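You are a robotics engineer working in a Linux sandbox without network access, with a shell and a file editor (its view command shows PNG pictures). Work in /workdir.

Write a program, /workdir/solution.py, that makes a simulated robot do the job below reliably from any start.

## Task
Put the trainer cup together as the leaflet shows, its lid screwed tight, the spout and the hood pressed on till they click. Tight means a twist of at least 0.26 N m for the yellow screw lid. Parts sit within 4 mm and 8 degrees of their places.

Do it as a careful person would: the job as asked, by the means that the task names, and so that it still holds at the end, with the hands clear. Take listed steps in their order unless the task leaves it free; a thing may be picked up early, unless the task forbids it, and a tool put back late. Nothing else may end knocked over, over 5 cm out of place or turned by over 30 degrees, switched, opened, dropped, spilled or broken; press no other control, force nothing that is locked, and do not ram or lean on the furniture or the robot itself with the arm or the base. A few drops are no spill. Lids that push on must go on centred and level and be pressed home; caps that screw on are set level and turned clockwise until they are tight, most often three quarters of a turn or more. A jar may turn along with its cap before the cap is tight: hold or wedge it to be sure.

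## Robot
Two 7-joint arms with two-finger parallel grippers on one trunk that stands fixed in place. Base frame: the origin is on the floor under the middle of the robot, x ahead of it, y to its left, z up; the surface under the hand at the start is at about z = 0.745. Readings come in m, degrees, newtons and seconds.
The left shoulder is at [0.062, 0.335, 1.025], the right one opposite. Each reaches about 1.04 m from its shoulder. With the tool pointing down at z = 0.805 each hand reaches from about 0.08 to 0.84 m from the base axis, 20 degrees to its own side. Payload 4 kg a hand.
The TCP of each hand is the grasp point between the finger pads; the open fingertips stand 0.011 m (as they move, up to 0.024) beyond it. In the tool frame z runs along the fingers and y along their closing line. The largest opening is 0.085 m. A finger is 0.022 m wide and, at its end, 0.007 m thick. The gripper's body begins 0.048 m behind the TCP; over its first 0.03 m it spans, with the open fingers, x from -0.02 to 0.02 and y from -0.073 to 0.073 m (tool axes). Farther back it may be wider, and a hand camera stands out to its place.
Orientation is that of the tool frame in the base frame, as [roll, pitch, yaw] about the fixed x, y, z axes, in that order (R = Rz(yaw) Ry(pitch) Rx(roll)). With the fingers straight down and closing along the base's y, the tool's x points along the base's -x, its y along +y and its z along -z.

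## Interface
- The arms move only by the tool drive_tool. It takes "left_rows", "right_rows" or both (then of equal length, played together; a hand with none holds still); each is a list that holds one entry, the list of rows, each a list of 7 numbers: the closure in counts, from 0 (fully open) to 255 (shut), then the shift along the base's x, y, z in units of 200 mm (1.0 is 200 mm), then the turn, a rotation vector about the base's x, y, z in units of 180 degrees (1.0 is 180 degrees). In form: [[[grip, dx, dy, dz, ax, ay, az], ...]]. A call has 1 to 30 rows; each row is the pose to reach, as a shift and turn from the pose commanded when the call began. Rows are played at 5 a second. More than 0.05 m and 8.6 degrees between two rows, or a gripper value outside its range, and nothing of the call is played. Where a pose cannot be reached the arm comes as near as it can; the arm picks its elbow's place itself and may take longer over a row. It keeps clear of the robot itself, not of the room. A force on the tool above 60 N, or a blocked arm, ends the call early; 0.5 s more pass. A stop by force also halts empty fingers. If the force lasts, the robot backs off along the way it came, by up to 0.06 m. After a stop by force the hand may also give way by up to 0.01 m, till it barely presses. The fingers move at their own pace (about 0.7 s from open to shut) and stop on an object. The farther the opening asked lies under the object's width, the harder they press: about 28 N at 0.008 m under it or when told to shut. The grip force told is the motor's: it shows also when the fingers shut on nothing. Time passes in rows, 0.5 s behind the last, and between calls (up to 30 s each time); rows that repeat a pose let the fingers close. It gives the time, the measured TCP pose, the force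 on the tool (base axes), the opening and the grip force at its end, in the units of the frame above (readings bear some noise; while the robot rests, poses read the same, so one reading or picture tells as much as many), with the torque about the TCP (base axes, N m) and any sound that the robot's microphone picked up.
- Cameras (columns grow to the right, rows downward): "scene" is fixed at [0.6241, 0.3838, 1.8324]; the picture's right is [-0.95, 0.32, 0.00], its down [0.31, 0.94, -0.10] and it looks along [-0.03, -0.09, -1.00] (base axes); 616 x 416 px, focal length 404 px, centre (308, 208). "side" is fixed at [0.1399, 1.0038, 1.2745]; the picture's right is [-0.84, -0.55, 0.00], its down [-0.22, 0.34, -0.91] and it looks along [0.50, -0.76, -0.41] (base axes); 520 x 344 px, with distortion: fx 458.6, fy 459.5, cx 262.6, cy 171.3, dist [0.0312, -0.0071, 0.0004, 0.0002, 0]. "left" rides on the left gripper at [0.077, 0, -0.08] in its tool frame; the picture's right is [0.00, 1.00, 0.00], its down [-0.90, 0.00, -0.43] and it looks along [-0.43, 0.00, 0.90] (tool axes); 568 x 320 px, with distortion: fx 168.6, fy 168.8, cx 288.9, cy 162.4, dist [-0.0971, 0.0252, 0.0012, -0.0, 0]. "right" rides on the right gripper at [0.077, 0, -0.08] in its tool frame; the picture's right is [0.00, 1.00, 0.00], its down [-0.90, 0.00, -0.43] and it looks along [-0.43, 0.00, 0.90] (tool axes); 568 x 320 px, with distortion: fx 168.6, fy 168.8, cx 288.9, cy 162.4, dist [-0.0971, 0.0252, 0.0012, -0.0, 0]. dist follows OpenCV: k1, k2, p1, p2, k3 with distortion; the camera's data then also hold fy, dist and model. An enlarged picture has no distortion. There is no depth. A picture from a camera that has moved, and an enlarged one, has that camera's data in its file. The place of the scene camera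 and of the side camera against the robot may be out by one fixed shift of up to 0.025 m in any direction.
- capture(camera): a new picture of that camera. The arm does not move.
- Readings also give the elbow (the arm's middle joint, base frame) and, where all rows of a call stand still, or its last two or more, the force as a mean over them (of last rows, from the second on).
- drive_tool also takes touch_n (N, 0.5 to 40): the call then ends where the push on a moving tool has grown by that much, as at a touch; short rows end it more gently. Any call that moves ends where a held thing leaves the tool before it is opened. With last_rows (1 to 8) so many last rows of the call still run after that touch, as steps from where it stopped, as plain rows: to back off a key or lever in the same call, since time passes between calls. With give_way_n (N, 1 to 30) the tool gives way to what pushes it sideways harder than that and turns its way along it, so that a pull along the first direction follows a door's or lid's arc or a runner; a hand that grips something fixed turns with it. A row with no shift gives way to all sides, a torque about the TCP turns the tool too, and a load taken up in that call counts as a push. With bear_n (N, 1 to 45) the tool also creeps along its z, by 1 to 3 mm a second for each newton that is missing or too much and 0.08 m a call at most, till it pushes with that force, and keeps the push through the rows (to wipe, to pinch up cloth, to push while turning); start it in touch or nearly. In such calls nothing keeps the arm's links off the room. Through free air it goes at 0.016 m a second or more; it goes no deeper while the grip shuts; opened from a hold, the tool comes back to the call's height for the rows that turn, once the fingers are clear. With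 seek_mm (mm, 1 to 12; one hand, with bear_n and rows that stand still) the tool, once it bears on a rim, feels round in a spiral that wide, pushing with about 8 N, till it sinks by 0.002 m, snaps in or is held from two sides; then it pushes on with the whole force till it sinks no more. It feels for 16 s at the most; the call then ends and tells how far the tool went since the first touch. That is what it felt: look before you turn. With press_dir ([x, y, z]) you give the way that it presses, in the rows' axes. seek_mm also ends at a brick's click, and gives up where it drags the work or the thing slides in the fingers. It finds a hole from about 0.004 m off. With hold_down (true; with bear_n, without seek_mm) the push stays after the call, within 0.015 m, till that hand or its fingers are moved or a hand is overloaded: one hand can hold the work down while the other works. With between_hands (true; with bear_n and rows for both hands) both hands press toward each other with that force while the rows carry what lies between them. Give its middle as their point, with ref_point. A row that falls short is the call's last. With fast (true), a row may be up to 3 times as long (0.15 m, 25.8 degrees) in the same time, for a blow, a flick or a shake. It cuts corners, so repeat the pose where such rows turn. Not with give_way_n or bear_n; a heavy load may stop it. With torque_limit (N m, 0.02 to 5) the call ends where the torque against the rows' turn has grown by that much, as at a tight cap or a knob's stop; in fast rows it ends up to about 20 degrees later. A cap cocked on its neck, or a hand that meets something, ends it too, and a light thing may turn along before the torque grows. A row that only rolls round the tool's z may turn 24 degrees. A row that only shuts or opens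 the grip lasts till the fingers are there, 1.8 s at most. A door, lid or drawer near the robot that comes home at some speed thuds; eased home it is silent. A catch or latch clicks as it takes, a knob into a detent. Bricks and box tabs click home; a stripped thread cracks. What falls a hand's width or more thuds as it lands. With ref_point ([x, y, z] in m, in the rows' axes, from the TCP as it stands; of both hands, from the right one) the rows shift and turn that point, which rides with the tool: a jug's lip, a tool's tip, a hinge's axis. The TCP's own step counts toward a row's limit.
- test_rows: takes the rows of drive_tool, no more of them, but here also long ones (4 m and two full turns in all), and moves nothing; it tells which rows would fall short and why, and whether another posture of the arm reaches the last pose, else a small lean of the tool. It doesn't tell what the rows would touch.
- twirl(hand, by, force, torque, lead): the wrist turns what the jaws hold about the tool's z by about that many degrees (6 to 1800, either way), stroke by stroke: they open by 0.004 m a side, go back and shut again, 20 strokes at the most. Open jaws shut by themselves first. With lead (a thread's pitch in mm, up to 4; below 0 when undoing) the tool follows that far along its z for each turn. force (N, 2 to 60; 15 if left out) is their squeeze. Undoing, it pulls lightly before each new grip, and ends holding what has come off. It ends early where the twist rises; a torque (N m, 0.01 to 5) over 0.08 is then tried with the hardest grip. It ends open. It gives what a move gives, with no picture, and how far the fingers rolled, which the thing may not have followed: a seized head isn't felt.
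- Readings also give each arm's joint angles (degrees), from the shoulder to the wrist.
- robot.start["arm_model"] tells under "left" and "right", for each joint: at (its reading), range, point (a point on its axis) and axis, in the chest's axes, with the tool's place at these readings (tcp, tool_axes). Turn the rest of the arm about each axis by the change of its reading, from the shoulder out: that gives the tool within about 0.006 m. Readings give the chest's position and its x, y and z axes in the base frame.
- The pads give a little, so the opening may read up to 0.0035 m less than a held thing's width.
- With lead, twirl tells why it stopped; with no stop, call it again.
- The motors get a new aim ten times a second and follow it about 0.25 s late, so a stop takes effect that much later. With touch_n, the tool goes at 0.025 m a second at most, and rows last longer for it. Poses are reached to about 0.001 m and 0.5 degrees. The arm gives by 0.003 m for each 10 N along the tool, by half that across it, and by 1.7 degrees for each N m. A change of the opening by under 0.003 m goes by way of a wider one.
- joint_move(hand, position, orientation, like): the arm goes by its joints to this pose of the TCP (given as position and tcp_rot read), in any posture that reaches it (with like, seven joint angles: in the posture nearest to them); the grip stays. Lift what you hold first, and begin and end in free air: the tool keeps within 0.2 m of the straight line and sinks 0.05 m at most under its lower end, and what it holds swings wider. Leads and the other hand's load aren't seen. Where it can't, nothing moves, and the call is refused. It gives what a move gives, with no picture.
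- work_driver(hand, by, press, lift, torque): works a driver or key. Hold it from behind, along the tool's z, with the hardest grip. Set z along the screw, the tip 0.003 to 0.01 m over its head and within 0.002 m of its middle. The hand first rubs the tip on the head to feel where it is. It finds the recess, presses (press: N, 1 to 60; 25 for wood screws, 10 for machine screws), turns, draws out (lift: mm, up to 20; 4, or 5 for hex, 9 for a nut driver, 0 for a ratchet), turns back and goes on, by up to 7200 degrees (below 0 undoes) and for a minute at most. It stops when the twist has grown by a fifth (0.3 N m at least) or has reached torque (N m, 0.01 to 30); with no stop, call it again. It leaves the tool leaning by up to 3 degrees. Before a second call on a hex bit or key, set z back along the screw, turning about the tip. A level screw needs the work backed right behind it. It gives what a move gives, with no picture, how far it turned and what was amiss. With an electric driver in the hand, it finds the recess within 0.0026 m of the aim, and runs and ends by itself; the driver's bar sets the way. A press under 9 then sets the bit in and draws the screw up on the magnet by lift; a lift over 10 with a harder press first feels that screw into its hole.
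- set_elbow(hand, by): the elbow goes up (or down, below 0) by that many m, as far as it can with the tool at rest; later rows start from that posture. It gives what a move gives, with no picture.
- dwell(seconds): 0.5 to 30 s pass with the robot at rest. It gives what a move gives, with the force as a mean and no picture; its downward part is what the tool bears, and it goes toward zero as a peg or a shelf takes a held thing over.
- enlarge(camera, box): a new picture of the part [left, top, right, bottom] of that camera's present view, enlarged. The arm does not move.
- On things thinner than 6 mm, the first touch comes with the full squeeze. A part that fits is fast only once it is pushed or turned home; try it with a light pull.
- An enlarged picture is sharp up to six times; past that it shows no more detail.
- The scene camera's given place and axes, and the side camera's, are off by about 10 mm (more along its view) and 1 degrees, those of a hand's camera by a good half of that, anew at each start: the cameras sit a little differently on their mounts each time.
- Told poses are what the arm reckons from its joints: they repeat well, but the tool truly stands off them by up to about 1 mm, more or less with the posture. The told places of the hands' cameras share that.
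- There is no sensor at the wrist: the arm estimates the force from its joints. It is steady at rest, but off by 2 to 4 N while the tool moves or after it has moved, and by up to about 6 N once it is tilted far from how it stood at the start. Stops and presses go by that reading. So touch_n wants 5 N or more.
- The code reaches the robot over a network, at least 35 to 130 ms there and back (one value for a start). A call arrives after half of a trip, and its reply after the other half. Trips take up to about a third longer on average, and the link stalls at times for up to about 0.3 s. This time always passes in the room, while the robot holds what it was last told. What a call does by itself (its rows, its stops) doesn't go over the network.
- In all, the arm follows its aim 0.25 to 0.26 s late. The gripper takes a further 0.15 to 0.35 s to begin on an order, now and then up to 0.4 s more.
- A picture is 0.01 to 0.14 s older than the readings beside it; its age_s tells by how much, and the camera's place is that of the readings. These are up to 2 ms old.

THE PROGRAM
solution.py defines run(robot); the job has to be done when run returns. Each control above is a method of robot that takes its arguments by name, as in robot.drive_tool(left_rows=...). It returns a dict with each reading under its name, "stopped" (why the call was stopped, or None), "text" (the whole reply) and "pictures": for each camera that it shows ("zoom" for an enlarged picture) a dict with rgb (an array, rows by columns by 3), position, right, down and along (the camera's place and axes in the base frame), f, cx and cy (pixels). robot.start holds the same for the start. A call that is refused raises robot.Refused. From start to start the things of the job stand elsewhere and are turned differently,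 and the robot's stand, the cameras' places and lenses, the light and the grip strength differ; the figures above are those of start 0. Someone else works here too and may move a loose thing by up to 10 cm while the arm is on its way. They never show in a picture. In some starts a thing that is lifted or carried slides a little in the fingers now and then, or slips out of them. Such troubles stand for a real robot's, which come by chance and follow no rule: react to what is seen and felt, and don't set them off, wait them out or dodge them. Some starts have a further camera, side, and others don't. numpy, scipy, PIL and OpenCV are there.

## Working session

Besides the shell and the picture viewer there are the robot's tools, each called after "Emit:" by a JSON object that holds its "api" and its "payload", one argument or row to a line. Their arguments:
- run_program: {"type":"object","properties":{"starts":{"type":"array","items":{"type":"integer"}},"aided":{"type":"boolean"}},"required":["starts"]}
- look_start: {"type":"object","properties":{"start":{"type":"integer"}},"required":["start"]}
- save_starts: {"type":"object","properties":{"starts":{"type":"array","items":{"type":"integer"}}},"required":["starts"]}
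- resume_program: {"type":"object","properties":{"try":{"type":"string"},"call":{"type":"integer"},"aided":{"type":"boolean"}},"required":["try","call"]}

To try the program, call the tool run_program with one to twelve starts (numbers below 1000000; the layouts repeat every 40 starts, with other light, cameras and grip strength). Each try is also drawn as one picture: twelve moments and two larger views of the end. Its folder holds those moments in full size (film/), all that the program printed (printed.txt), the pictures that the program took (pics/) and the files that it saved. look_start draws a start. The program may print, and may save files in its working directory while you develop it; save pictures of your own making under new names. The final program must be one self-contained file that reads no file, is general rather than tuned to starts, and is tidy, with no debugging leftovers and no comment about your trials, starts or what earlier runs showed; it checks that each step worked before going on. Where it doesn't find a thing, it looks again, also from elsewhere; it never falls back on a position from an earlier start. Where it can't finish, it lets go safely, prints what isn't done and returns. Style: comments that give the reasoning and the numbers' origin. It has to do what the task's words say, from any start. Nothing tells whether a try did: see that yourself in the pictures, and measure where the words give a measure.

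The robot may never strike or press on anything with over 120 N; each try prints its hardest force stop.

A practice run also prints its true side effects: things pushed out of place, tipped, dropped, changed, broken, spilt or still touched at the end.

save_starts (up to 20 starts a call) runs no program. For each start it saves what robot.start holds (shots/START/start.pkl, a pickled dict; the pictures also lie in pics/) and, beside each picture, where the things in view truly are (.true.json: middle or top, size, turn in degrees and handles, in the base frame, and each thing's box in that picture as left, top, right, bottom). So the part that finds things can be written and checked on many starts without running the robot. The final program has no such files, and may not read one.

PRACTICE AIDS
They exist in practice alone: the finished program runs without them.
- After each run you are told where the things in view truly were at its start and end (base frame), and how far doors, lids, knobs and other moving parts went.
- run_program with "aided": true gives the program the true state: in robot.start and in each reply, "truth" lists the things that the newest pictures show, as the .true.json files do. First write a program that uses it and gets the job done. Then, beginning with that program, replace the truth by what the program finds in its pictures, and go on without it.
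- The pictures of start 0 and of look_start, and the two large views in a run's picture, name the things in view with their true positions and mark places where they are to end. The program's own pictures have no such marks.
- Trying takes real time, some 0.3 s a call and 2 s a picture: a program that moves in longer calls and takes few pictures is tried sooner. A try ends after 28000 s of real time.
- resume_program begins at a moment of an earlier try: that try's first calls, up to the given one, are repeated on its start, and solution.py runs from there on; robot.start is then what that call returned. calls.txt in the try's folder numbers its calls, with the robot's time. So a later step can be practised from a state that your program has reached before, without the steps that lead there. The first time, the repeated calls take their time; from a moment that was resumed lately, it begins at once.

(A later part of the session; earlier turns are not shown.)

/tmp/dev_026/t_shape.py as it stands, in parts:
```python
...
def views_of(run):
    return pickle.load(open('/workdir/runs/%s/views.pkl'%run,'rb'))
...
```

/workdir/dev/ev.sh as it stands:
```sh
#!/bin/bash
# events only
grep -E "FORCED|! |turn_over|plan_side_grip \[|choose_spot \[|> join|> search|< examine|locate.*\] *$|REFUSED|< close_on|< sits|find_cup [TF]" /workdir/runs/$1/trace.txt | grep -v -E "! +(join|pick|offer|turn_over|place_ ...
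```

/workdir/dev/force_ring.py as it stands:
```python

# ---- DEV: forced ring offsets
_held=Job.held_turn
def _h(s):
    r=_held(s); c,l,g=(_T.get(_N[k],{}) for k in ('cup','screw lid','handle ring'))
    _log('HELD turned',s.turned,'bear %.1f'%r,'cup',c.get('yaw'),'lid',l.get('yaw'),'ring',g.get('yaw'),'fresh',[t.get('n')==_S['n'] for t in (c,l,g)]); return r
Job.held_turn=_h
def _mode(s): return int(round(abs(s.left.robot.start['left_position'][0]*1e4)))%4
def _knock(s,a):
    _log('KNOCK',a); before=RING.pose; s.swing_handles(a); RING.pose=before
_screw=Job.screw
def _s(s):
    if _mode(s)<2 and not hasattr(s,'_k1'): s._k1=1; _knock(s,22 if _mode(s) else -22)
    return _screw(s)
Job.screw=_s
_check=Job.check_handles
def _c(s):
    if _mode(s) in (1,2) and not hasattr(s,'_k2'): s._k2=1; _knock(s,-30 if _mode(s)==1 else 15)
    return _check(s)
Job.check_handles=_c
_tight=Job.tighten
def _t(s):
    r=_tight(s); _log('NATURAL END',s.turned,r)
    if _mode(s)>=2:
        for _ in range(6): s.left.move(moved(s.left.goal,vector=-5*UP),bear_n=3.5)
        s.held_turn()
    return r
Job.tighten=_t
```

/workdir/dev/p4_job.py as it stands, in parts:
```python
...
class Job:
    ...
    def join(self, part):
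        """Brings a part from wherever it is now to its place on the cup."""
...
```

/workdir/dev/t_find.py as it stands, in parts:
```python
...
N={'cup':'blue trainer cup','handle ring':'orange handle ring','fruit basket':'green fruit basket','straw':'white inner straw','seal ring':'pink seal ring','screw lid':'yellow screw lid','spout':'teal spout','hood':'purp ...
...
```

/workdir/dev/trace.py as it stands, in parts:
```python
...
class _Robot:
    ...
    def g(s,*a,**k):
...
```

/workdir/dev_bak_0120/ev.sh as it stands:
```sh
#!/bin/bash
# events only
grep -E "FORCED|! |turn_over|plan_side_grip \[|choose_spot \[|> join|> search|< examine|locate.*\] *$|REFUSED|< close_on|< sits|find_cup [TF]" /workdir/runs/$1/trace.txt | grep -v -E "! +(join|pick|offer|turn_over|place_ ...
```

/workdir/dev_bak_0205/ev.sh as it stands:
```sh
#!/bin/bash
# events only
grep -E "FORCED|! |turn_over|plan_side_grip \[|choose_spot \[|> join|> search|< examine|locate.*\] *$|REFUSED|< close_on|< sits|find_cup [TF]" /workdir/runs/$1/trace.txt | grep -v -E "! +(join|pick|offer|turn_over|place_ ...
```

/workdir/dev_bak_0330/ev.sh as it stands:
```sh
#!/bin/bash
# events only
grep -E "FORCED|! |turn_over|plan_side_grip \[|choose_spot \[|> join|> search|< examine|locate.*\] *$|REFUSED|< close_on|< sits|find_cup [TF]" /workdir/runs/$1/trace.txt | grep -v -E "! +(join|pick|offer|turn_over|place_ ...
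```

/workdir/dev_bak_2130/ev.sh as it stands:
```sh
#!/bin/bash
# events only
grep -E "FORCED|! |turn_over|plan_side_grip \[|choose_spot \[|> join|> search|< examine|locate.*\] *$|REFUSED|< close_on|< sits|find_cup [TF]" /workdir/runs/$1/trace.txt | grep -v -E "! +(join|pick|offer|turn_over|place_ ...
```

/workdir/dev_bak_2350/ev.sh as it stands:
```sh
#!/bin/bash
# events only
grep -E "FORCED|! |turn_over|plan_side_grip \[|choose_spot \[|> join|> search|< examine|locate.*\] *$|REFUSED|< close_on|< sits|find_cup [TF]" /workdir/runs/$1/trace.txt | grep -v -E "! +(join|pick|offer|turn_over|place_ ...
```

Emit:
{"api": "run_program", "payload": {
  "starts": [176,184,185,183,151,153,171,173,140,148,162,165],
  "aided": true
}}

```text
start 176: the program ran to its end; ended at 495 s after 302 calls; force stops 0; side effects: none; picture: runs/050_start176/film.png
truly, at the start (base frame, m): blue trainer cup middle [0.576, 0.175, 0.799], turned -141.0 degrees; orange handle ring middle [0.451, 0.371, 0.775], turned 176.0 degrees; green fruit basket middle [0.568, 0.299, 0.777], turned -101.0 degrees; white inner straw middle [0.606, 0.4, 0.813], turned 90.0 degrees; pink seal ring middle [0.614, 0.05, 0.755], turned -29.0 degrees; yellow screw lid middle [0.523, -0.064, 0.771], turned 32.0 degrees; teal spout middle [0.416, 0.088, 0.763], turned -114.0 degrees; purple hood middle [0.452, 0.264, 0.768], turned -53.0 degrees; white tray middle [0.564, -0.002, 0.751], turned -91.0 degrees; cream tray middle [0.561, 0.445, 0.764], turned -90.0 degrees; trainer cup leaflet middle [0.795, 0.212, 0.878], turned -90.0 degrees
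truly, at the end (base frame, m): blue trainer cup middle [0.283, 0.162, 0.799], turned -19.0 degrees; orange handle ring middle [0.283, 0.162, 0.809], turned 161.0 degrees; green fruit basket middle [0.283, 0.161, 0.83], turned -117.0 degrees; white inner straw middle [0.284, 0.161, 0.817], turned 64.0 degrees; pink seal ring middle [0.284, 0.161, 0.862], turned 17.0 degrees; yellow screw lid middle [0.283, 0.162, 0.862], turned -137.0 degrees; teal spout middle [0.283, 0.162, 0.89], turned -79.0 degrees; purple hood middle [0.283, 0.162, 0.895], turned -43.0 degrees; cream tray middle [0.561, 0.445, 0.764], turned -90.0 degrees; trainer cup leaflet middle [0.795, 0.212, 0.878], turned -90.0 degrees
The trainer cup is together.
real 1363 cpu 40

start 184: the program ran to its end; ended at 584 s after 360 calls; force stops 0; side effects: none; picture: runs/050_start184/film.png
truly, at the start (base frame, m): blue trainer cup middle [0.581, 0.416, 0.799], turned 179.0 degrees; orange handle ring middle [0.452, 0.579, 0.775], turned 142.0 degrees; green fruit basket middle [0.519, 0.266, 0.777], turned 34.0 degrees; white inner straw middle [0.604, 0.53, 0.813], turned 95.0 degrees; pink seal ring middle [0.528, 0.081, 0.755], turned -4.0 degrees; yellow screw lid middle [0.45, 0.401, 0.767], turned -59.0 degrees; teal spout middle [0.445, 0.3, 0.763], turned -51.0 degrees; purple hood middle [0.516, -0.023, 0.768], turned -96.0 degrees; white tray middle [0.561, 0.115, 0.751], turned -90.0 degrees; cream tray middle [0.556, 0.572, 0.764], turned -85.0 degrees
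truly, at the end (base frame, m): blue trainer cup middle [0.287, 0.21, 0.799], turned -10.0 degrees; orange handle ring middle [0.287, 0.211, 0.809], turned 171.0 degrees; green fruit basket middle [0.287, 0.21, 0.83], turned 32.0 degrees; white inner straw middle [0.287, 0.211, 0.817], turned 65.0 degrees; pink seal ring middle [0.288, 0.21, 0.862], turned 20.0 degrees; yellow screw lid middle [0.287, 0.21, 0.862], turned 93.0 degrees; teal spout middle [0.287, 0.21, 0.89], turned -46.0 degrees; purple hood middle [0.287, 0.21, 0.895], turned -55.0 degrees; cream tray middle [0.556, 0.572, 0.764], turned -85.0 degrees; trainer cup leaflet middle [0.797, 0.332, 0.878], turned -89.0 degrees; white tray middle [0.561, 0.115, 0.751], turned -90.0 degrees
While putting on the handle ring: the left hand was stopped in row 24 (left hand): the held thing left the tool; the commanded pose is now the measured one.
The trainer cup is together.
real 1517 cpu 47

start 185: the program ran to its end; ended at 509 s after 299 calls; force stops 0; side effects: none; picture: runs/050_start185/film.png
truly, at the start (base frame, m): blue trainer cup middle [0.672, 0.261, 0.799], turned 71.0 degrees; orange handle ring middle [0.537, 0.256, 0.773], turned -78.0 degrees; green fruit basket middle [0.573, 0.476, 0.78], turned 166.0 degrees; white inner straw middle [0.69, 0.4, 0.813], turned 87.0 degrees; pink seal ring middle [0.757, -0.128, 0.751], turned -30.0 degrees; yellow screw lid middle [0.629, 0.063, 0.771], turned 106.0 degrees; teal spout middle [0.586, -0.047, 0.767], turned 90.0 degrees; purple hood middle [0.644, -0.112, 0.768], turned -42.0 degrees; cream tray middle [0.647, 0.447, 0.764], turned -93.0 degrees; white tray middle [0.661, 0.015, 0.751], turned -90.0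 degrees
truly, at the end (base frame, m): blue trainer cup middle [0.391, 0.21, 0.799], turned -13.0 degrees; orange handle ring middle [0.391, 0.209, 0.809], turned -15.0 degrees; green fruit basket middle [0.392, 0.21, 0.83], turned 134.0 degrees; white inner straw middle [0.392, 0.21, 0.817], turned 67.0 degrees; pink seal ring middle [0.393, 0.209, 0.862], turned 4.0 degrees; yellow screw lid middle [0.391, 0.21, 0.862], turned -72.0 degrees; teal spout middle [0.391, 0.21, 0.89], turned 125.0 degrees; purple hood middle [0.391, 0.21, 0.895], turned -4.0 degrees; cream tray middle [0.647, 0.447, 0.764], turned -93.0 degrees
The trainer cup is together.
real 1382 cpu 39

start 183: the program ran to its end; ended at 549 s after 312 calls; force stops 0; side effects: none; picture: runs/050_start183/film.png
truly, at the start (base frame, m): blue trainer cup middle [0.57, 0.237, 0.799], turned -77.0 degrees; orange handle ring middle [0.522, 0.402, 0.775], turned -85.0 degrees; green fruit basket middle [0.509, 0.54, 0.78], turned -36.0 degrees; white inner straw middle [0.611, 0.451, 0.813], turned 92.0 degrees; pink seal ring middle [0.425, 0.148, 0.751], turned -112.0 degrees; yellow screw lid middle [0.473, 0.239, 0.767], turned -129.0 degrees; teal spout middle [0.42, -0.003, 0.763], turned 9.0 degrees; purple hood middle [0.592, -0.066, 0.768], turned 52.0 degrees; cream tray middle [0.565, 0.495, 0.764], turned -88.0 degrees; white tray middle [0.561, 0.065, 0.751], turned -90.0 degrees
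truly, at the end (base frame, m): blue trainer cup middle [0.284, 0.21, 0.799], turned -8.0 degrees; orange handle ring middle [0.285, 0.21, 0.809], turned -6.0 degrees; green fruit basket middle [0.283, 0.21, 0.83], turned -67.0 degrees; white inner straw middle [0.283, 0.211, 0.817], turned 71.0 degrees; pink seal ring middle [0.284, 0.211, 0.862], turned -104.0 degrees; yellow screw lid middle [0.284, 0.21, 0.862], turned 47.0 degrees; teal spout middle [0.284, 0.21, 0.89], turned 53.0 degrees; purple hood middle [0.284, 0.21, 0.895], turned 90.0 degrees; cream tray middle [0.565, 0.495, 0.764], turned -88.0 degrees; trainer cup leaflet middle [0.795, 0.246, 0.878], turned -90.0 degrees
The trainer cup is together.
real 1527 cpu 38

start 151: the program ran to its end; ended at 506 s after 319 calls; force stops 0; side effects: none; picture: runs/050_start151/film.png
truly, at the start (base frame, m): blue trainer cup middle [0.599, 0.177, 0.799], turned 170.0 degrees; orange handle ring middle [0.522, 0.474, 0.775], turned 24.0 degrees; green fruit basket middle [0.685, 0.587, 0.777], turned -179.0 degrees; white inner straw middle [0.692, 0.384, 0.813], turned 83.0 degrees; pink seal ring middle [0.558, -0.125, 0.751], turned -69.0 degrees; yellow screw lid middle [0.631, 0.054, 0.771], turned 173.0 degrees; teal spout middle [0.801, -0.066, 0.763], turned 61.0 degrees; purple hood middle [0.692, -0.036, 0.772], turned 45.0 degrees; cream tray middle [0.653, 0.434, 0.764], turned -97.0 degrees; white tray middle [0.661, 0.015, 0.751], turned -90.0 degrees
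truly, at the end (base frame, m): blue trainer cup middle [0.39, 0.209, 0.799], turned -10.0 degrees; orange handle ring middle [0.389, 0.208, 0.809], turned -9.0 degrees; green fruit basket middle [0.39, 0.209, 0.83], turned 146.0 degrees; white inner straw middle [0.39, 0.209, 0.817], turned 65.0 degrees; pink seal ring middle [0.391, 0.209, 0.862], turned -21.0 degrees; yellow screw lid middle [0.39, 0.209, 0.862], turned -5.0 degrees; teal spout middle [0.39, 0.209, 0.89], turned 104.0 degrees; purple hood middle [0.39, 0.209, 0.895], turned 77.0 degrees; cream tray middle [0.653, 0.434, 0.764], turned -97.0 degrees
The trainer cup is together.
real 1422 cpu 39

start 153: the program ran to its end; ended at 485 s after 310 calls; force stops 0; side effects: none; picture: runs/050_start153/film.png
truly, at the start (base frame, m): blue trainer cup middle [0.569, 0.265, 0.799], turned 10.0 degrees; orange handle ring middle [0.512, 0.606, 0.775], turned 149.0 degrees; green fruit basket middle [0.551, 0.365, 0.777], turned 52.0 degrees; white inner straw middle [0.683, 0.515, 0.813], turned 81.0 degrees; pink seal ring middle [0.577, 0.159, 0.755], turned 66.0 degrees; yellow screw lid middle [0.506, 0.059, 0.767], turned 110.0 degrees; teal spout middle [0.639, 0.152, 0.767], turned -80.0 degrees; purple hood middle [0.79, 0.028, 0.768], turned 75.0 degrees; cream tray middle [0.645, 0.567, 0.764], turned -99.0 degrees; white tray middle [0.657, 0.109, 0.751], turned -93.0 degrees
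truly, at the end (base frame, m): blue trainer cup middle [0.375, 0.209, 0.799], turned -14.0 degrees; orange handle ring middle [0.374, 0.209, 0.809], turned 166.0 degrees; green fruit basket middle [0.375, 0.209, 0.83], turned 35.0 degrees; white inner straw middle [0.374, 0.209, 0.817], turned 52.0 degrees; pink seal ring middle [0.374, 0.209, 0.862], turned 60.0 degrees; yellow screw lid middle [0.375, 0.209, 0.862], turned -63.0 degrees; teal spout middle [0.375, 0.209, 0.89], turned -63.0 degrees; purple hood middle [0.375, 0.209, 0.895], turned 99.0 degrees; cream tray middle [0.645, 0.567, 0.764], turned -99.0 degrees; white tray middle [0.657, 0.109, 0.751], turned -93.0 degrees
The trainer cup is together.
real 1377 cpu 38

start 171: the program ran to its end; ended at 532 s after 329 calls; force stops 0; side effects: none; picture: runs/050_start171/film.png
truly, at the start (base frame, m): blue trainer cup middle [0.67, 0.336, 0.799], turned -121.0 degrees; orange handle ring middle [0.508, 0.639, 0.775], turned 21.0 degrees; green fruit basket middle [0.66, 0.586, 0.78], turned 81.0 degrees; white inner straw middle [0.642, 0.532, 0.813], turned 87.0 degrees; pink seal ring middle [0.599, 0.242, 0.751], turned 34.0 degrees; yellow screw lid middle [0.509, 0.289, 0.767], turned 57.0 degrees; teal spout middle [0.459, 0.052, 0.763], turned 178.0 degrees; purple hood middle [0.644, -0.017, 0.768], turned 114.0 degrees; white tray middle [0.611, 0.115, 0.751], turned -90.0 degrees
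truly, at the end (base frame, m): blue trainer cup middle [0.333, 0.209, 0.799], turned -11.0 degrees; orange handle ring middle [0.333, 0.211, 0.809], turned -11.0 degrees; green fruit basket middle [0.332, 0.209, 0.83], turned 37.0 degrees; white inner straw middle [0.332, 0.21, 0.817], turned 56.0 degrees; pink seal ring middle [0.332, 0.209, 0.862], turned 110.0 degrees; yellow screw lid middle [0.333, 0.209, 0.862], turned -139.0 degrees; teal spout middle [0.333, 0.209, 0.89], turned -148.0 degrees; purple hood middle [0.333, 0.209, 0.895], turned 144.0 degrees; cream tray middle [0.599, 0.578, 0.764], turned -93.0 degrees; trainer cup leaflet middle [0.846, 0.3, 0.878], turned -91.0 degrees; white tray middle [0.611, 0.115, 0.751], turned -90.0 degrees
The trainer cup is together.
real 1495 cpu 39

start 173: the program ran to its end; ended at 575 s after 338 calls; force stops 0; side effects: none; picture: runs/050_start173/film.png
truly, at the start (base frame, m): blue trainer cup middle [0.558, 0.266, 0.799], turned -128.0 degrees; orange handle ring middle [0.471, 0.488, 0.775], turned 15.0 degrees; green fruit basket middle [0.452, 0.236, 0.777], turned -5.0 degrees; white inner straw middle [0.604, 0.434, 0.813], turned 99.0 degrees; pink seal ring middle [0.426, -0.061, 0.754], turned -35.0 degrees; yellow screw lid middle [0.505, -0.018, 0.771], turned 90.0 degrees; teal spout middle [0.645, 0.227, 0.763], turned -112.0 degrees; purple hood middle [0.536, -0.126, 0.768], turned 167.0 degrees; cream tray middle [0.553, 0.471, 0.764], turned -81.0 degrees; white tray middle [0.555, 0.027, 0.751], turned -90.0 degrees; trainer cup leaflet middle [0.792, 0.231, 0.878], turned -90.0 degrees
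truly, at the end (base frame, m): blue trainer cup middle [0.285, 0.272, 0.799], turned -13.0 degrees; orange handle ring middle [0.285, 0.271, 0.809], turned -13.0 degrees; green fruit basket middle [0.285, 0.271, 0.83], turned -3.0 degrees; white inner straw middle [0.285, 0.272, 0.817], turned 74.0 degrees; pink seal ring middle [0.285, 0.272, 0.862], turned -63.0 degrees; yellow screw lid middle [0.285, 0.272, 0.862], turned -74.0 degrees; teal spout middle [0.285, 0.272, 0.89], turned -102.0 degrees; purple hood middle [0.285, 0.272, 0.895], turned -148.0 degrees; cream tray middle [0.553, 0.471, 0.764], turned -81.0 degrees; trainer cup leaflet middle [0.792, 0.231, 0.878], turned -90.0 degrees
While putting on the screw lid: the left hand was stopped in row 21 (left hand): the held thing left the tool; the commanded pose is now the measured one.
The trainer cup is together.
real 1542 cpu 47

start 140: the program ran to its end; ended at 455 s after 287 calls; force stops 0; side effects: none; picture: runs/050_start140/film.png
truly, at the start (base frame, m): blue trainer cup middle [0.619, 0.345, 0.799], turned 91.0 degrees; orange handle ring middle [0.474, 0.475, 0.773], turned -10.0 degrees; green fruit basket middle [0.645, 0.661, 0.78], turned 111.0 degrees; white inner straw middle [0.596, 0.571, 0.813], turned 72.0 degrees; pink seal ring middle [0.59, 0.108, 0.755], turned 152.0 degrees; yellow screw lid middle [0.499, 0.388, 0.767], turned 89.0 degrees; teal spout middle [0.519, 0.15, 0.767], turned -174.0 degrees; purple hood middle [0.592, 0.027, 0.768], turned 111.0 degrees; white tray middle [0.611, 0.165, 0.751], turned -90.0 degrees; cream tray middle [0.567, 0.627, 0.764], turned -108.0 degrees
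truly, at the end (base frame, m): blue trainer cup middle [0.339, 0.211, 0.799], turned -11.0 degrees; orange handle ring middle [0.339, 0.211, 0.809], turned -10.0 degrees; green fruit basket middle [0.339, 0.211, 0.83], turned 69.0 degrees; white inner straw middle [0.339, 0.211, 0.817], turned 60.0 degrees; pink seal ring middle [0.339, 0.211, 0.862], turned -136.0 degrees; yellow screw lid middle [0.339, 0.211, 0.862], turned -121.0 degrees; teal spout middle [0.339, 0.211, 0.89], turned -153.0 degrees; purple hood middle [0.339, 0.211, 0.895], turned 145.0 degrees; cream tray middle [0.567, 0.627, 0.764], turned -108.0 degrees; white tray middle [0.611, 0.165, 0.751], turned -90.0 degrees; trainer cup leaflet middle [0.835, 0.358, 0.878], turned -90.0 degrees
The trainer cup is together.
real 1316 cpu 40

start 148: the program ran to its end; ended at 495 s after 310 calls; force stops 0; side effects: none; picture: runs/050_start148/film.png
truly, at the start (base frame, m): blue trainer cup middle [0.632, 0.408, 0.799], turned 175.0 degrees; orange handle ring middle [0.455, 0.625, 0.777], turned -91.0 degrees; green fruit basket middle [0.396, 0.472, 0.777], turned -66.0 degrees; white inner straw middle [0.546, 0.534, 0.813], turned 84.0 degrees; pink seal ring middle [0.606, 0.259, 0.751], turned -159.0 degrees; yellow screw lid middle [0.479, 0.14, 0.771], turned 63.0 degrees; teal spout middle [0.504, 0.047, 0.767], turned -37.0 degrees; purple hood middle [0.493, 0.387, 0.768], turned 8.0 degrees; white tray middle [0.556, 0.117, 0.751], turned -89.0 degrees; cream tray middle [0.505, 0.583, 0.764], turned -96.0 degrees
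truly, at the end (base frame, m): blue trainer cup middle [0.283, 0.21, 0.799], turned -4.0 degrees; orange handle ring middle [0.282, 0.21, 0.809], turned 177.0 degrees; green fruit basket middle [0.283, 0.21, 0.83], turned -84.0 degrees; white inner straw middle [0.283, 0.21, 0.817], turned 59.0 degrees; pink seal ring middle [0.284, 0.209, 0.862], turned -99.0 degrees; yellow screw lid middle [0.283, 0.21, 0.862], turned -106.0 degrees; teal spout middle [0.283, 0.21, 0.89], turned -4.0 degrees; purple hood middle [0.283, 0.21, 0.895], turned 1.0 degrees; cream tray middle [0.505, 0.583, 0.764], turned -96.0 degrees; trainer cup leaflet middle [0.799, 0.294, 0.878], turned -90.0 degrees; white tray middle [0.556, 0.117, 0.751], turned -89.0 degrees
The trainer cup is together.
real 1390 cpu 39

start 162: the program ran to its end; ended at 508 s after 306 calls; force stops 0; side effects: none; picture: runs/050_start162/film.png
truly, at the start (base frame, m): blue trainer cup middle [0.562, 0.276, 0.799], turned -11.0 degrees; orange handle ring middle [0.504, 0.573, 0.775], turned 115.0 degrees; green fruit basket middle [0.714, 0.681, 0.777], turned 154.0 degrees; white inner straw middle [0.656, 0.5, 0.813], turned 90.0 degrees; pink seal ring middle [0.67, 0.331, 0.751], turned -55.0 degrees; yellow screw lid middle [0.519, 0.375, 0.767], turned -75.0 degrees; teal spout middle [0.606, -0.02, 0.763], turned -133.0 degrees; purple hood middle [0.552, 0.054, 0.772], turned 65.0 degrees; cream tray middle [0.611, 0.545, 0.764], turned -90.0 degrees; white tray middle [0.611, 0.115, 0.751], turned -90.0 degrees
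truly, at the end (base frame, m): blue trainer cup middle [0.339, 0.209, 0.799], turned -34.0 degrees; orange handle ring middle [0.338, 0.207, 0.809], turned 146.0 degrees; green fruit basket middle [0.339, 0.208, 0.83], turned 91.0 degrees; white inner straw middle [0.339, 0.208, 0.817], turned 38.0 degrees; pink seal ring middle [0.338, 0.208, 0.862], turned -92.0 degrees; yellow screw lid middle [0.339, 0.209, 0.862], turned 55.0 degrees; teal spout middle [0.339, 0.209, 0.89], turned -102.0 degrees; purple hood middle [0.339, 0.209, 0.895], turned 94.0 degrees; cream tray middle [0.611, 0.545, 0.764], turned -90.0 degrees; trainer cup leaflet middle [0.836, 0.315, 0.878], turned -90.0 degrees; white tray middle [0.611, 0.115, 0.751], turned -90.0 degrees
The trainer cup is together.
real 1489 cpu 39

start 165: the program ran to its end; ended at 1003 s after 457 calls; force stops 0; side effects: none; picture: runs/050_start165/film.png
truly, at the start (base frame, m): blue trainer cup middle [0.563, 0.352, 0.799], turned -139.0 degrees; orange handle ring middle [0.438, 0.329, 0.773], turned -23.0 degrees; green fruit basket middle [0.597, 0.697, 0.78], turned 118.0 degrees; white inner straw middle [0.563, 0.583, 0.813], turned 84.0 degrees; pink seal ring middle [0.415, 0.215, 0.751], turned 131.0 degrees; yellow screw lid middle [0.591, 0.024, 0.767], turned 56.0 degrees; teal spout middle [0.552, 0.224, 0.767], turned 71.0 degrees; purple hood middle [0.705, 0.107, 0.768], turned 69.0 degrees; cream tray middle [0.523, 0.633, 0.764], turned -96.0 degrees; trainer cup leaflet middle [0.797, 0.372, 0.878], turned -91.0 degrees; white tray middle [0.561, 0.165, 0.751], turned -90.0 degrees
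truly, at the end (base frame, m): blue trainer cup middle [0.286, 0.312, 0.773], turned 62.0 degrees; orange handle ring middle [0.253, 0.331, 0.767], turned 67.0 degrees; green fruit basket middle [0.234, 0.339, 0.771], turned -113.0 degrees; white inner straw middle [0.223, 0.346, 0.763], turned -134.0 degrees; pink seal ring middle [0.445, 0.409, 0.751], turned -93.0 degrees; yellow screw lid middle [0.591, 0.024, 0.767], turned 56.0 degrees; teal spout middle [0.552, 0.224, 0.767], turned 71.0 degrees; purple hood middle [0.705, 0.107, 0.768], turned 69.0 degrees; white tray middle [0.561, 0.165, 0.751], turned -90.0 degrees
While putting on the straw: the left hand was stopped in row 19 (left hand): the held thing left the tool; the commanded pose is now the measured one.
While putting on the straw: it found no way there; nothing moved.
While putting on the straw: the left hand was stopped in row 7 (left hand): the held thing left the tool; the commanded pose is now the measured one.
While putting on the seal ring: the left hand was stopped in row 9 (left hand): the held thing left the tool; the commanded pose is now the measured one.
While putting on the seal ring: the seal ring or the cup is not where it should be.
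While putting on the seal ring: the seal ring or the cup is not where it should be.
While putting on the seal ring: the seal ring or the cup is not where it should be.
While putting on the seal ring: the left hand was stopped in row 5 (left hand): the held thing left the tool; the commanded pose is now the measured one.
Not done: putting on the seal ring, putting on the screw lid, tightening the lid, putting on the spout, putting on the hood, checking the handles
real 1705 cpu 241
```

```bash
cd /workdir; python3 - <<'E'
import re,glob,sys
sys.path.insert(0,'dev')
from t_shape import *
for f in sorted(glob.glob('runs/050_*/trace.txt')):
    t=open(f).read(); run=f.split('/')[1]; first=None
    for v in views_of(run):
        l=v['truth'].get(N['screw lid']); c=v['truth'].get(N['cup'])
        if l and c and abs(l['centre'][0]-c['centre'][0])<.01 and abs(l['centre'][1]-c['centre'][1])<.01 and .866<l['centre'][2]<.87: first=l['yaw']-c['yaw']
    if first is None: continue
    out=[]
    for m in re.finditer(r'HELD turned (\S+) bear (\S+) cup (\S+) lid (\S+) ring (\S+) fresh (.*)|NATURAL END (\S+) (\S+)|KNOCK (\S+)|> swing_handles (?:np.float64\()?(-?[\d.]+)',t):
        if m[1]: out.append('%.0f:%.0f b%s/%.0f%s'%(float(m[1]),360+(first-float(m[4])+float(m[3]))%360,m[2],float(m[3]),'' if 'False' not in m[6] else '?'))
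        elif m[7]: out.append('END')
        elif m[9]: out.append('K')
        else: out.append('swing%.0f'%float(m[10]))
    tw=[float(x) for x in re.findall(r'< twist (?:np.float64\()?(-?[\d.]+)',t)]
    print(run,re.findall(r'drive r \d+ .* g(\d\d)',t)[:1],' | '.join(out),'\n      ',np.round(tw,2).tolist())
E
```

```text
050_start140 ['25'] K | swing-22 | swing23 | 525:525 b-0.3/-1 | 540:540 b-0.4/-1 | 545:545 b0.4/-1 | 550:548 b1.1/-2 | 555:549 b-2.5/-6 | 560:550 b-8.4/-10 | END 
       [-0.04, 0.03, -0.02, -0.03, 0.09, 0.54, 0.38, 0.42]
050_start148 ['26'] K | swing22 | swing-22 | 525:525 b-9.0/0 | 540:539 b-8.5/0 | 545:544 b-7.0/0 | 550:545 b-5.8/0 | 555:546 b-5.8/0 | 560:550 b-6.1/-1 | 565:551 b-10.0/-5 | END | K | swing-30 | swing33 
       [-0.04, -0.05, -0.02, -0.03, 0.07, 0.1, 0.2, 0.51, 0.51]
050_start151 ['24'] 525:525 b1.3/2 | 540:540 b3.3/2 | 545:544 b4.1/1 | 550:549 b5.0/1 | 555:550 b2.9/-1 | 560:551 b-1.6/-5 | 565:552 b-6.8/-9 | END | 565:552 b-8.0/-11 | K | swing15 | swing-15 
       [0.01, 0.03, -0.09, 0.06, 0.25, 0.49, 0.49, 0.49, 0.49]
050_start153 ['24'] 525:524 b4.4/-2 | 540:538 b4.3/-2 | 545:543 b3.9/-2 | 550:546 b4.0/-2 | 555:547 b3.4/-2 | 560:549 b3.1/-3 | 565:550 b-1.0/-7 | 570:551 b-5.4/-11 | END | 570:551 b-8.2/-15 | K | swing15 | swing-16 
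       [-0.05, 0.03, -0.01, 0.06, 0.09, 0.3, 0.32, 0.5, 0.44, 0.39]
050_start162 ['31'] 525:525 b-4.5/0 | 540:540 b-4.3/0 | 545:545 b-4.8/0 | 550:549 b-4.8/-1 | 555:551 b-8.1/-4 | 560:551 b-14.1/-9 | END | 560:553 b-38.3/-35 | swing-15 | K | swing15 | swing-14 
       [0.15, 0.1, 0.12, 0.01, 0.24, 0.37, 0.49, 0.24]
050_start171 ['25'] K | swing-22 | swing24 | 525:525 b-2.7/-1 | 540:540 b-2.7/-1 | 545:545 b-3.0/-1 | 550:549 b-3.2/-2 | 555:549 b-4.0/-3 | 560:550 b-4.2/-3 | 565:549 b-5.5/-3 | 570:550 b-5.9/-4 | 575:551 b-9.3/-8 | 580:552 b-13.5/-12 | END 
       [-0.07, -0.06, -0.08, -0.09, 0.02, 0.29, 0.32, -0.03, -0.01, 0.32, 0.19, 0.43]
050_start173 ['22'] 525:525 b-5.9/0 | 540:540 b-5.6/0 | 545:544 b-5.1/0 | 550:547 b-6.2/-1 | 555:550 b-6.1/-1 | 560:551 b-10.2/-5 | 565:551 b-16.2/-10 | END | 565:551 b-19.3/-15 
       [-0.25, -0.14, -0.12, -0.0, 0.05, 0.31, 0.3, 0.39, 0.09]
050_start176 ['32'] 525:525 b-4.0/-1 | 540:540 b-3.9/-1 | 545:545 b-4.0/-1 | 550:549 b-4.2/-2 | 555:549 b-9.0/-6 | 560:550 b-13.9/-10 | END | 560:551 b-19.1/-21 | swing-6 
       [-0.12, -0.13, 0.01, 0.09, 0.24, 0.15, 0.27, 0.03]
050_start183 ['22'] K | swing-22 | swing25 | 525:524 b-2.7/1 | 540:539 b-2.9/1 | 545:543 b-2.8/1 | 550:545 b-2.6/1 | 555:545 b-2.6/1 | 560:548 b-4.1/0 | 565:549 b-7.3/-4 | 570:548 b-13.1/-9 | END 
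       [0.02, -0.14, -0.14, -0.04, 0.1, -0.01, 0.04, 0.47, 0.24, 0.15]
050_start184 ['23'] K | swing22 | swing-24 | 525:524 b6.1/-1 | 540:538 b5.8/-1 | 545:542 b6.0/-2 | 550:544 b6.1/-2 | 555:545 b5.6/-2 | 560:548 b3.9/-2 | 565:549 b0.6/-6 | 570:549 b-3.4/-11 | END | K | swing-30 | swing29 
       [0.0, -0.01, 0.14, -0.01, 0.01, 0.15, 0.24, 0.36, 0.42, 0.37]
050_start185 ['22'] 525:526 b-1.3/-1 | 540:541 b-1.0/-1 | 545:546 b-1.0/-1 | 550:549 b-1.0/-2 | 555:551 b-4.7/-5 | 560:551 b-9.5/-10 | END | 560:552 b-11.5/-14 | K | swing15 | swing-15 
       [0.09, 0.08, 0.07, 0.23, 0.27, 0.5, 0.51, 0.37]
```

```bash
cd /workdir && W=190 dev/ev.sh 050_start165 | head -120
```

```text
 48.5 #22 < close_on True
 101.9 #45 > join handle ring
 111.7 #53 < close_on True
 125.8 #67 < sits np.True_
 125.8 #67 > join fruit basket
 137.6 #75 < close_on True
 157.9 #88 < sits True
 157.9 #88 > join straw
 169.7 #96 < close_on True
 191.2 #106 < find_cup True
 191.2 #106 > join straw
 191.2 #106 > search straw
 199.4 #112 locate straw 0.62 [234.4 179.6 799.3] lean 113 err[-179.6 -90.4 18.8] tilt 113.3/95 [0.465, 0.3, 0.755]
 224.3 #120 locate straw 0.00 [234.4 179.6 799.3] lean 113 err[-179.6 -90.4 18.8] tilt 113.3/95 [0.465, 0.3, 0.755]
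 224.3 #120 locate straw 0.62 [234.4 179.6 799.3] lean 113 err[-179.6 -90.4 18.8] tilt 113.3/95 [0.465, 0.3, 0.755]
 249.4 #128 locate straw 0.00 [234.4 179.6 799.3] lean 113 err[-179.6 -90.4 18.8] tilt 113.3/95 [0.465, 0.3, 0.755]
 272.5 #136 locate straw 0.00 [234.4 179.6 799.3] lean 113 err[-179.6 -90.4 18.8] tilt 113.3/95 [0.465, 0.3, 0.755]
 293.4 #151 locate straw 0.74 [508.4 346.1 762.3] lean 93 err[-1.2 -0.4 3.5] tilt 93.3/95 [0.465, 0.3, 0.755]
 334.6 #159 locate straw 0.81 [509. 345.5 762.2] lean 94 err[-0.4 -1. 2.6] tilt 94.1/95 [0.465, 0.3, 0.755]
 350.0 #162 < plan_side_grip [0. 18. 89.] b-90 t60
 350.0 #162 > turn_over straw [0. 18. 89.] b-90 t60
 366.6 #170 < choose_spot [467. 440. 834.] b-100 t60
 372.2 #172 REFUSED joint_move it found no way there; nothing moved
 372.2 #172 REFUSED joint_move it found no way there; nothing moved
 374.2 #173 REFUSED joint_move it found no way there; nothing moved
 374.2 #173 REFUSED joint_move it found no way there; nothing moved
 374.2 #173 ! swoop Refused('it found no way there; nothing moved')
 374.2 #173 ! set_down Refused('it found no way there; nothing moved')
 374.2 #173 ! stand_up Refused('it found no way there; nothing moved')
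 376.4 #175 REFUSED joint_move it found no way there; nothing moved
 376.4 #175 REFUSED joint_move it found no way there; nothing moved
 376.4 #175 REFUSED joint_move it found no way there; nothing moved
 386.0 #179 < choose_spot [467. 440. 834.] b-100 t60
 400.5 #183 ! swoop Trouble('the left hand was stopped in row 7 (left hand): the held thing left the tool; the commanded pose is now the measured one')
 400.5 #183 ! set_down Trouble('the left hand was stopped in row 7 (left hand): the held thing left the tool; the commanded pose is now the measured one')
 411.7 #190 < find_cup True
 411.7 #190 > join straw
 411.7 #190 > search straw
 420.5 #196 locate straw 0.00 [463.3 421.7 745. ] lean 0 err[-24.4 -130.9 43.5] tilt 0.4/101 [0.488, 0.553, 0.766]
 420.5 #196 locate straw 0.00 [463.3 421.7 745. ] lean 0 err[-24.4 -130.9 43.5] tilt 0.4/101 [0.488, 0.553, 0.766]
 445.9 #204 locate straw 0.00 [463.3 421.7 745. ] lean 0 err[-24.4 -130.9 43.5] tilt 0.4/101 [0.488, 0.553, 0.766]
 466.8 #219 locate straw 0.53 [486.3 485.2 758.9] lean 92 err[2.7 -3.5 -9.3] tilt 92.0/101 [0.488, 0.553, 0.766]
 506.9 #227 locate straw 0.61 [482.1 487. 778.4] lean 100 err[0.4 -2.9 0.7] tilt 100.4/101 [0.488, 0.553, 0.766]
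 522.6 #230 < plan_side_grip [0. 17. 82.] b-90 t75
 522.6 #230 > turn_over straw [0. 17. 82.] b-90 t75
 536.7 #238 < choose_spot [462. 467. 829.] b-80 t75
 570.3 #248 > search straw
 576.4 #254 locate straw 0.69 [463.1 449.5 745. ] lean 1 err[-1.4 -1.9 0.5] tilt 0.6/0 [0.465, 0.451, 0.809]
 596.1 #262 locate straw 0.70 [464.8 448.7 746.2] lean 0 err[-0.3 -2.1 1.7] tilt 0.1/0 [0.465, 0.451, 0.809]
 618.5 #273 < close_on True
 647.7 #287 < sits True
 647.7 #287 > join seal ring
 670.0 #298 < close_on True
 679.5 #306 < find_cup True
 679.5 #306 > join seal ring
 679.5 #306 > search seal ring
 687.5 #312 locate seal ring 0.94 [317.5 212.5 747. ] lean 7 err[-2.2 -0.2 1.9] tilt 7.4/0 [0.32, 0.212, 0.751]
 701.7 #320 locate seal ring 0.60 [319.9 211.2 746.9] lean 0 err[-0.1 -0.8 1.9] tilt 0.3/0 [0.32, 0.212, 0.751]
 720.4 #331 < close_on True
 761.3 #341 < choose_spot [463. 420. 774.] b-120 t10
 797.9 #359 < find_cup False
 797.9 #359 > join seal ring
 809.0 #367 < close_on True
 851.0 #377 < choose_spot [464. 422. 774.] b-120 t0
 888.3 #395 < find_cup False
 888.3 #395 > join seal ring
 899.6 #403 < close_on True
 942.1 #413 < choose_spot [464. 422. 773.] b-120 t0
 979.6 #431 < find_cup False
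 979.6 #431 > join seal ring
 990.9 #439 < close_on True
1002.5 #450 < find_cup False
```

View /workdir/runs/050_start165/film.png

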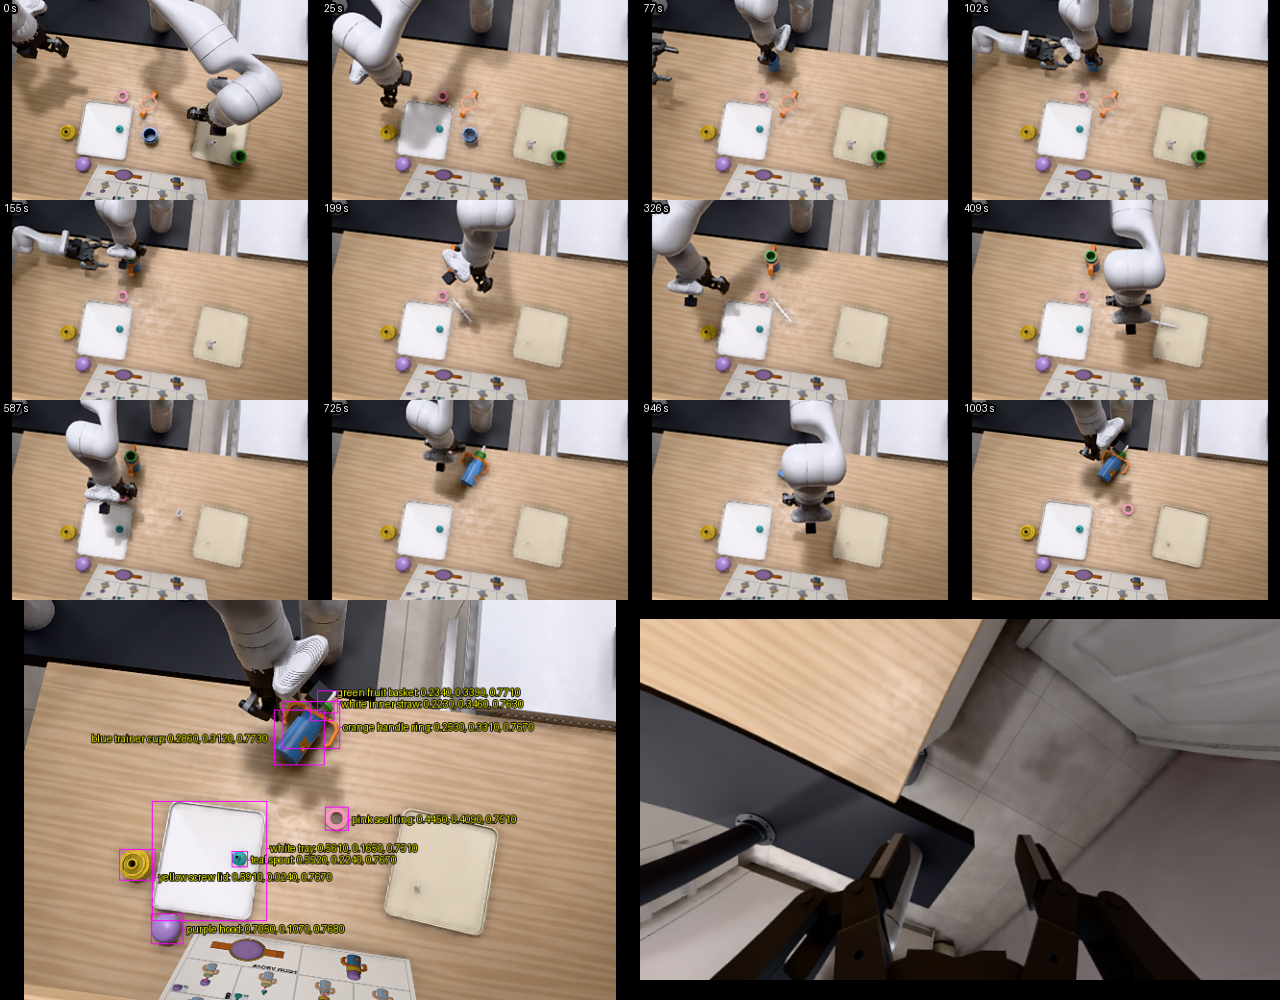

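```bash
cd /workdir && awk '$1+0>=668 && $1+0<=740' runs/050_start165/trace.txt | grep -v "cam \[" | cut -c1-210
```

```text
 669.0 #297     . drive l 2  [414.8 215.9 774.2] o47.7 g31 F [-0.9  1.4  1.4] q [ 11  36  -9 120  12  25 -21]   
 670.0 #298     . drive l 2  [414.2 215.7 793.9] o47.7 g31 F [-1.  -0.3  1.5] q [ 10  33 -10 119  12  29 -20]   
 670.0 #298    < close_on True
 670.0 #298   > offer seal ring [0. 0. 0.]
 672.4 #299    . drive l 17  [335.6 215.3 884.1] o38.4 g0 F [-0.4 -0.3  0.7] q [ 11  14 -14 126   5  41 -23]  stopped in row 9 (left hand): the held thing left the tool; the commanded pose is now the  ['heard: 
 672.4 #299   !  offer Trouble('the left hand was stopped in row 9 (left hand): the held thing left the tool; the commanded pose is now the measured one')
 672.4 #299  !  join Trouble('the left hand was stopped in row 9 (left hand): the held thing left the tool; the commanded pose is now the measured one')
 672.4 #299  > recover
 672.4 #299   > withdraw
 673.6 #300    . drive l 3  [336.  215.1 904. ] o38.4 g0 F [ 0.4 -0.7  0.1] q [ 10  12 -14 124   4  45 -22]   
 675.0 #301    . drive l 4  [ 335.1  215.8 1040.6] o38.4 g0 F [-0.1  0.1  0.8] q [  8   0 -14 107   0  73 -18]   
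 676.9 #302    . joint l 0  [ 480.1  400.6 1039.5] o38.4 g0 F [-0.9  0.   0.5] q [-10  17   0  88   0  76   0]   
 676.9 #302   > park_right
 676.9 #302   > find_cup
 679.5 #303    . drive l 10  [ 350.   266.4 1044.5] o38.4 g0 F [-0.4 -0.3  0.2] q [  3  -6 -10 113   1  65 -13]   
 679.5 #306    FIT 59 ba1.00 ri0.59
 679.5 #306          cup [274.7 237.9 745. ] lean 0.0 err[-1.3 -1.1  0. ] tilt 0.0/0 yaw 3.3/3.0 
 679.5 #306    FIT 60 ba1.00 ri0.59
 679.5 #306          cup [274.7 237.9 745. ] lean 0.0 err[-1.3 -1.1  0. ] tilt 0.0/0 yaw 3.4/3.0 
 679.5 #306    FIT 61 ba1.00 ri0.59
 679.5 #306          cup [274.7 237.9 745. ] lean 0.0 err[-1.3 -1.1  0. ] tilt 0.0/0 yaw 3.0/3.0 
 679.5 #306    FIT 62 ba1.00 ri0.67
 679.5 #306          cup [274.7 237.9 745. ] lean 0.0 err[-1.3 -1.1  0. ] tilt 0.0/0 yaw 3.7/3.0 
 679.5 #306    FIT 63 ba1.00 ri0.35
 679.5 #306          cup [274.8 238.  745. ] lean 0.0 err[-1.2 -1.   0. ] tilt 0.0/0 yaw -21.0/3.0 
 679.5 #306    FIT 64 ba1.00 ri0.66
 679.5 #306          cup [274.7 237.9 745. ] lean 0.0 err[-1.3 -1.1  0. ] tilt 0.0/0 yaw 3.7/3.0 
 679.5 #306    FIT 65 ba1.00 ri0.34
 679.5 #306          cup [274.8 238.  745. ] lean 0.0 err[-1.2 -1.   0. ] tilt 0.0/0 yaw -21.0/3.0 
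 679.5 #306    FIT 66 ba1.00 ri0.04
 679.5 #306          cup [274.9 237.5 745. ] lean 0.0 err[-1.1 -1.5  0. ] tilt 0.0/0 yaw 48.6/3.0 
 679.5 #306    FIT 67 ba1.00 ri0.32
 679.5 #306          cup [274.9 238.2 745. ] lean 0.0 err[-1.1 -0.8  0. ] tilt 0.0/0 yaw -37.0/3.0 
 679.5 #306    FIT 68 ba1.00 ri0.04
 679.5 #306          cup [275.  237.4 745. ] lean 0.0 err[-1.  -1.6  0. ] tilt 0.0/0 yaw 59.6/3.0 
 679.5 #306    FIT 69 ba1.00 ri0.09
 679.5 #306          cup [275.1 238.4 745. ] lean 0.0 err[-0.9 -0.6  0. ] tilt 0.0/0 yaw -58.6/3.0 
 679.5 #306    FIT 70 ba1.00 ri0.03
 679.5 #306          cup [275.  237.3 745. ] lean 0.0 err[-1.  -1.7  0. ] tilt 0.0/0 yaw 66.1/3.0 
 679.5 #306    FIT 71 ba1.00 ri0.01
 679.5 #306          cup [275.3 237.2 745. ] lean 0.0 err[-0.7 -1.8  0. ] tilt 0.0/0 yaw 90.1/3.0 
 679.5 #306   < find_cup True
 679.5 #306  > join seal ring
 679.5 #306   > stand_up seal ring
 679.5 #306    > search seal ring
 679.5 #306     > park_right
 684.0 #307     . drive l 7  [ 393.2  227.  1044.6] o84.8 g0 F [0.5 1.2 1.3] q [  6   2 -16 105   6  66 -39]   
 687.5 #310     . drive l 13  [ 349.   179.6 1044.3] o84.8 g0 F [0.2 0.1 2.5] q [  8  -2 -17 109  -3  65  22]   
 687.5 #312     locate seal ring 0.94 [317.5 212.5 747. ] lean 7 err[-2.2 -0.2  1.9] tilt 7.4/0 [0.32, 0.212, 0.751]
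 687.5 #312     > examine seal ring [317.8 211.8 752.9]
 692.9 #313      . drive l 13  [312.9  -9.9 974.5] o84.8 g0 F [0.1 0.3 0.4] q [ 56  17  -2 101   9  59 -63]   
 695.9 #315      . drive l 12  [432.8 210.6 974.5] o84.8 g0 F [-0.6  1.2  0.8] q [ 26  11   7 109   2  53 -20]   
 699.0 #317      . drive l 12  [312.9 430.2 974.4] o84.8 g0 F [-1.6  1.   2. ] q [  4  -6  27 127   0  52  24]   
 701.7 #319      . drive l 10  [265.6 239.9 974.8] o84.8 g0 F [ 0.1 -0.6 -0.2] q [ 18 -12  -9 131   2  54 -27]   
 701.7 #320      locate seal ring 0.60 [319.9 211.2 746.9] lean 0 err[-0.1 -0.8  1.9] tilt 0.3/0 [0.32, 0.212, 0.751]
 701.7 #320     > withdraw
 706.1 #321      . drive l 3  [265.3 240.7 994.5] o84.8 g0 F [ 0.2 -0.6 -0.6] q [ 18 -14  -8 128   2  58 -26]   
 707.0 #322      . drive l 2  [ 264.9  240.9 1040.8] o84.8 g0 F [ 0.4  1.5 -0.1] q [ 17 -16  -8 121   1  68 -25]   
 709.3 #323      . joint l 0  [ 480.3  399.9 1039.7] o84.8 g0 F [-1.5 -0.4  0.4] q [-9 17  2 88 -1 76  1]   
 709.3 #323    > plan_grip seal ring
 709.3 #323    < plan_grip [321. 209. 776.] b-66 t10
 709.3 #323   > pick seal ring
 709.3 #323    > stand_up seal ring
 709.3 #323     > plan_grip seal ring
 709.3 #323     < plan_grip [321. 209. 776.] b-66 t10
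 709.3 #323    > plan_grip seal ring
 709.3 #323    < plan_grip [321. 209. 776.] b-66 t10
 713.7 #324    . drive l 15  [320.4 209.2 865.9] o61.9 g0 F [0.2 0.9 1.1] q [ 16  21 -19 123  16  47  19]   
 713.7 #325    locate cup 0.00 [274.7 237.9 745. ] lean 0 err[-1.3 -1.1  0. ] tilt 0.0/0 yaw 3.7/3.0 
 713.7 #325    locate seal ring 0.82 [318.8 211.7 746.3] lean 5 err[-1.3  0.2  1.3] tilt 4.8/0 
 713.7 #325    locate spout 0.98 [555.3 224.4 745.9] lean 0 err[ 3.3  0.4 -3.1] tilt 0.0/0 
 713.7 #326    FIT 72 ri0.97
 713.7 #326          seal ring [319.7 211.7 744.9] lean 0.6 err[-0.3 -0.3 -0.1] tilt 0.6/0 
 713.7 #326    > plan_grip seal ring
 713.7 #326    < plan_grip [321. 210. 774.] b-65 t9
 715.6 #327    . drive l 3  [320.3 210.3 787.2] o61.9 g0 F [ 0.3 -0.7 -0.7] q [ 20  32 -13 128  24  31  11]   
 717.2 #328    . drive l 5 {'touch_n': 6} [320.7 210.6 774.4] o61.9 g0 F [0.  0.4 1.1] q [ 22  34 -12 129  26  28  10]   
 717.2 #328    > close_on seal ring
 717.2 #329     FIT 73 ri0.91
 717.2 #329           seal ring [319.6 211.8 745.8] lean 0.9 err[-0.4 -0.1  0.8] tilt 0.9/0 
 718.8 #330     . drive l 2  [321.  210.5 774.6] o46.8 g31 F [-0.1  1.   2.1] q [ 21  34 -12 128  25  29  11]   
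 720.4 #331     . drive l 2  [320.7 210.5 794.6] o46.8 g38 F [ 1.1  0.8 -0.8] q [ 19  31 -14 128  23  32  12]   
 720.4 #331    < close_on True
 720.4 #331   > offer seal ring [0. 0. 0.]
 724.8 #332    . drive l 19  [277.7 239.  931.9] o46.8 g38 F [ 0.6  0.3 -1. ] q [  9   7 -10 124  -3  59 -17]   
 732.4 #333    . joint r 0  [ 399.4  -49.9 1000. ] o68.5 g0 F [-3.7  1.3 -2. ] q [-17  40 -17 126  99 -71 -16] el [ 31. -41. 135.]  
 736.1 #334    . drive r 16  [274.8 133.3 826.4] o68.5 g0 F [-3.1  1.8 -1. ] q [ 15  76 -25 133  53 -73  36] el [ 45. -23. 113.]  
 736.1 #336    FIT 74 ri1.00 ri0.91 cu0.00 10.7s
 736.1 #336          seal ring [275.2 237.6 903.4] lean 1.8 err[-0.9 -1.5  0.4] tilt 1.8/2 held [-0.1 -0.4 18.6] [-11.3   2. ]
 736.1 #336          cup [272.3 238.1 745. ] lean 0.0 err[-31.7 -85.9  25. ] tilt 0.0/90 yaw 3.4/69.0 
 736.1 #336   !  offer Trouble('the seal ring or the cup is not where it should be')
 736.1 #336  !  join Trouble('the seal ring or the cup is not where it should be')
 736.1 #336  > recover
 736.1 #336   > withdraw
```

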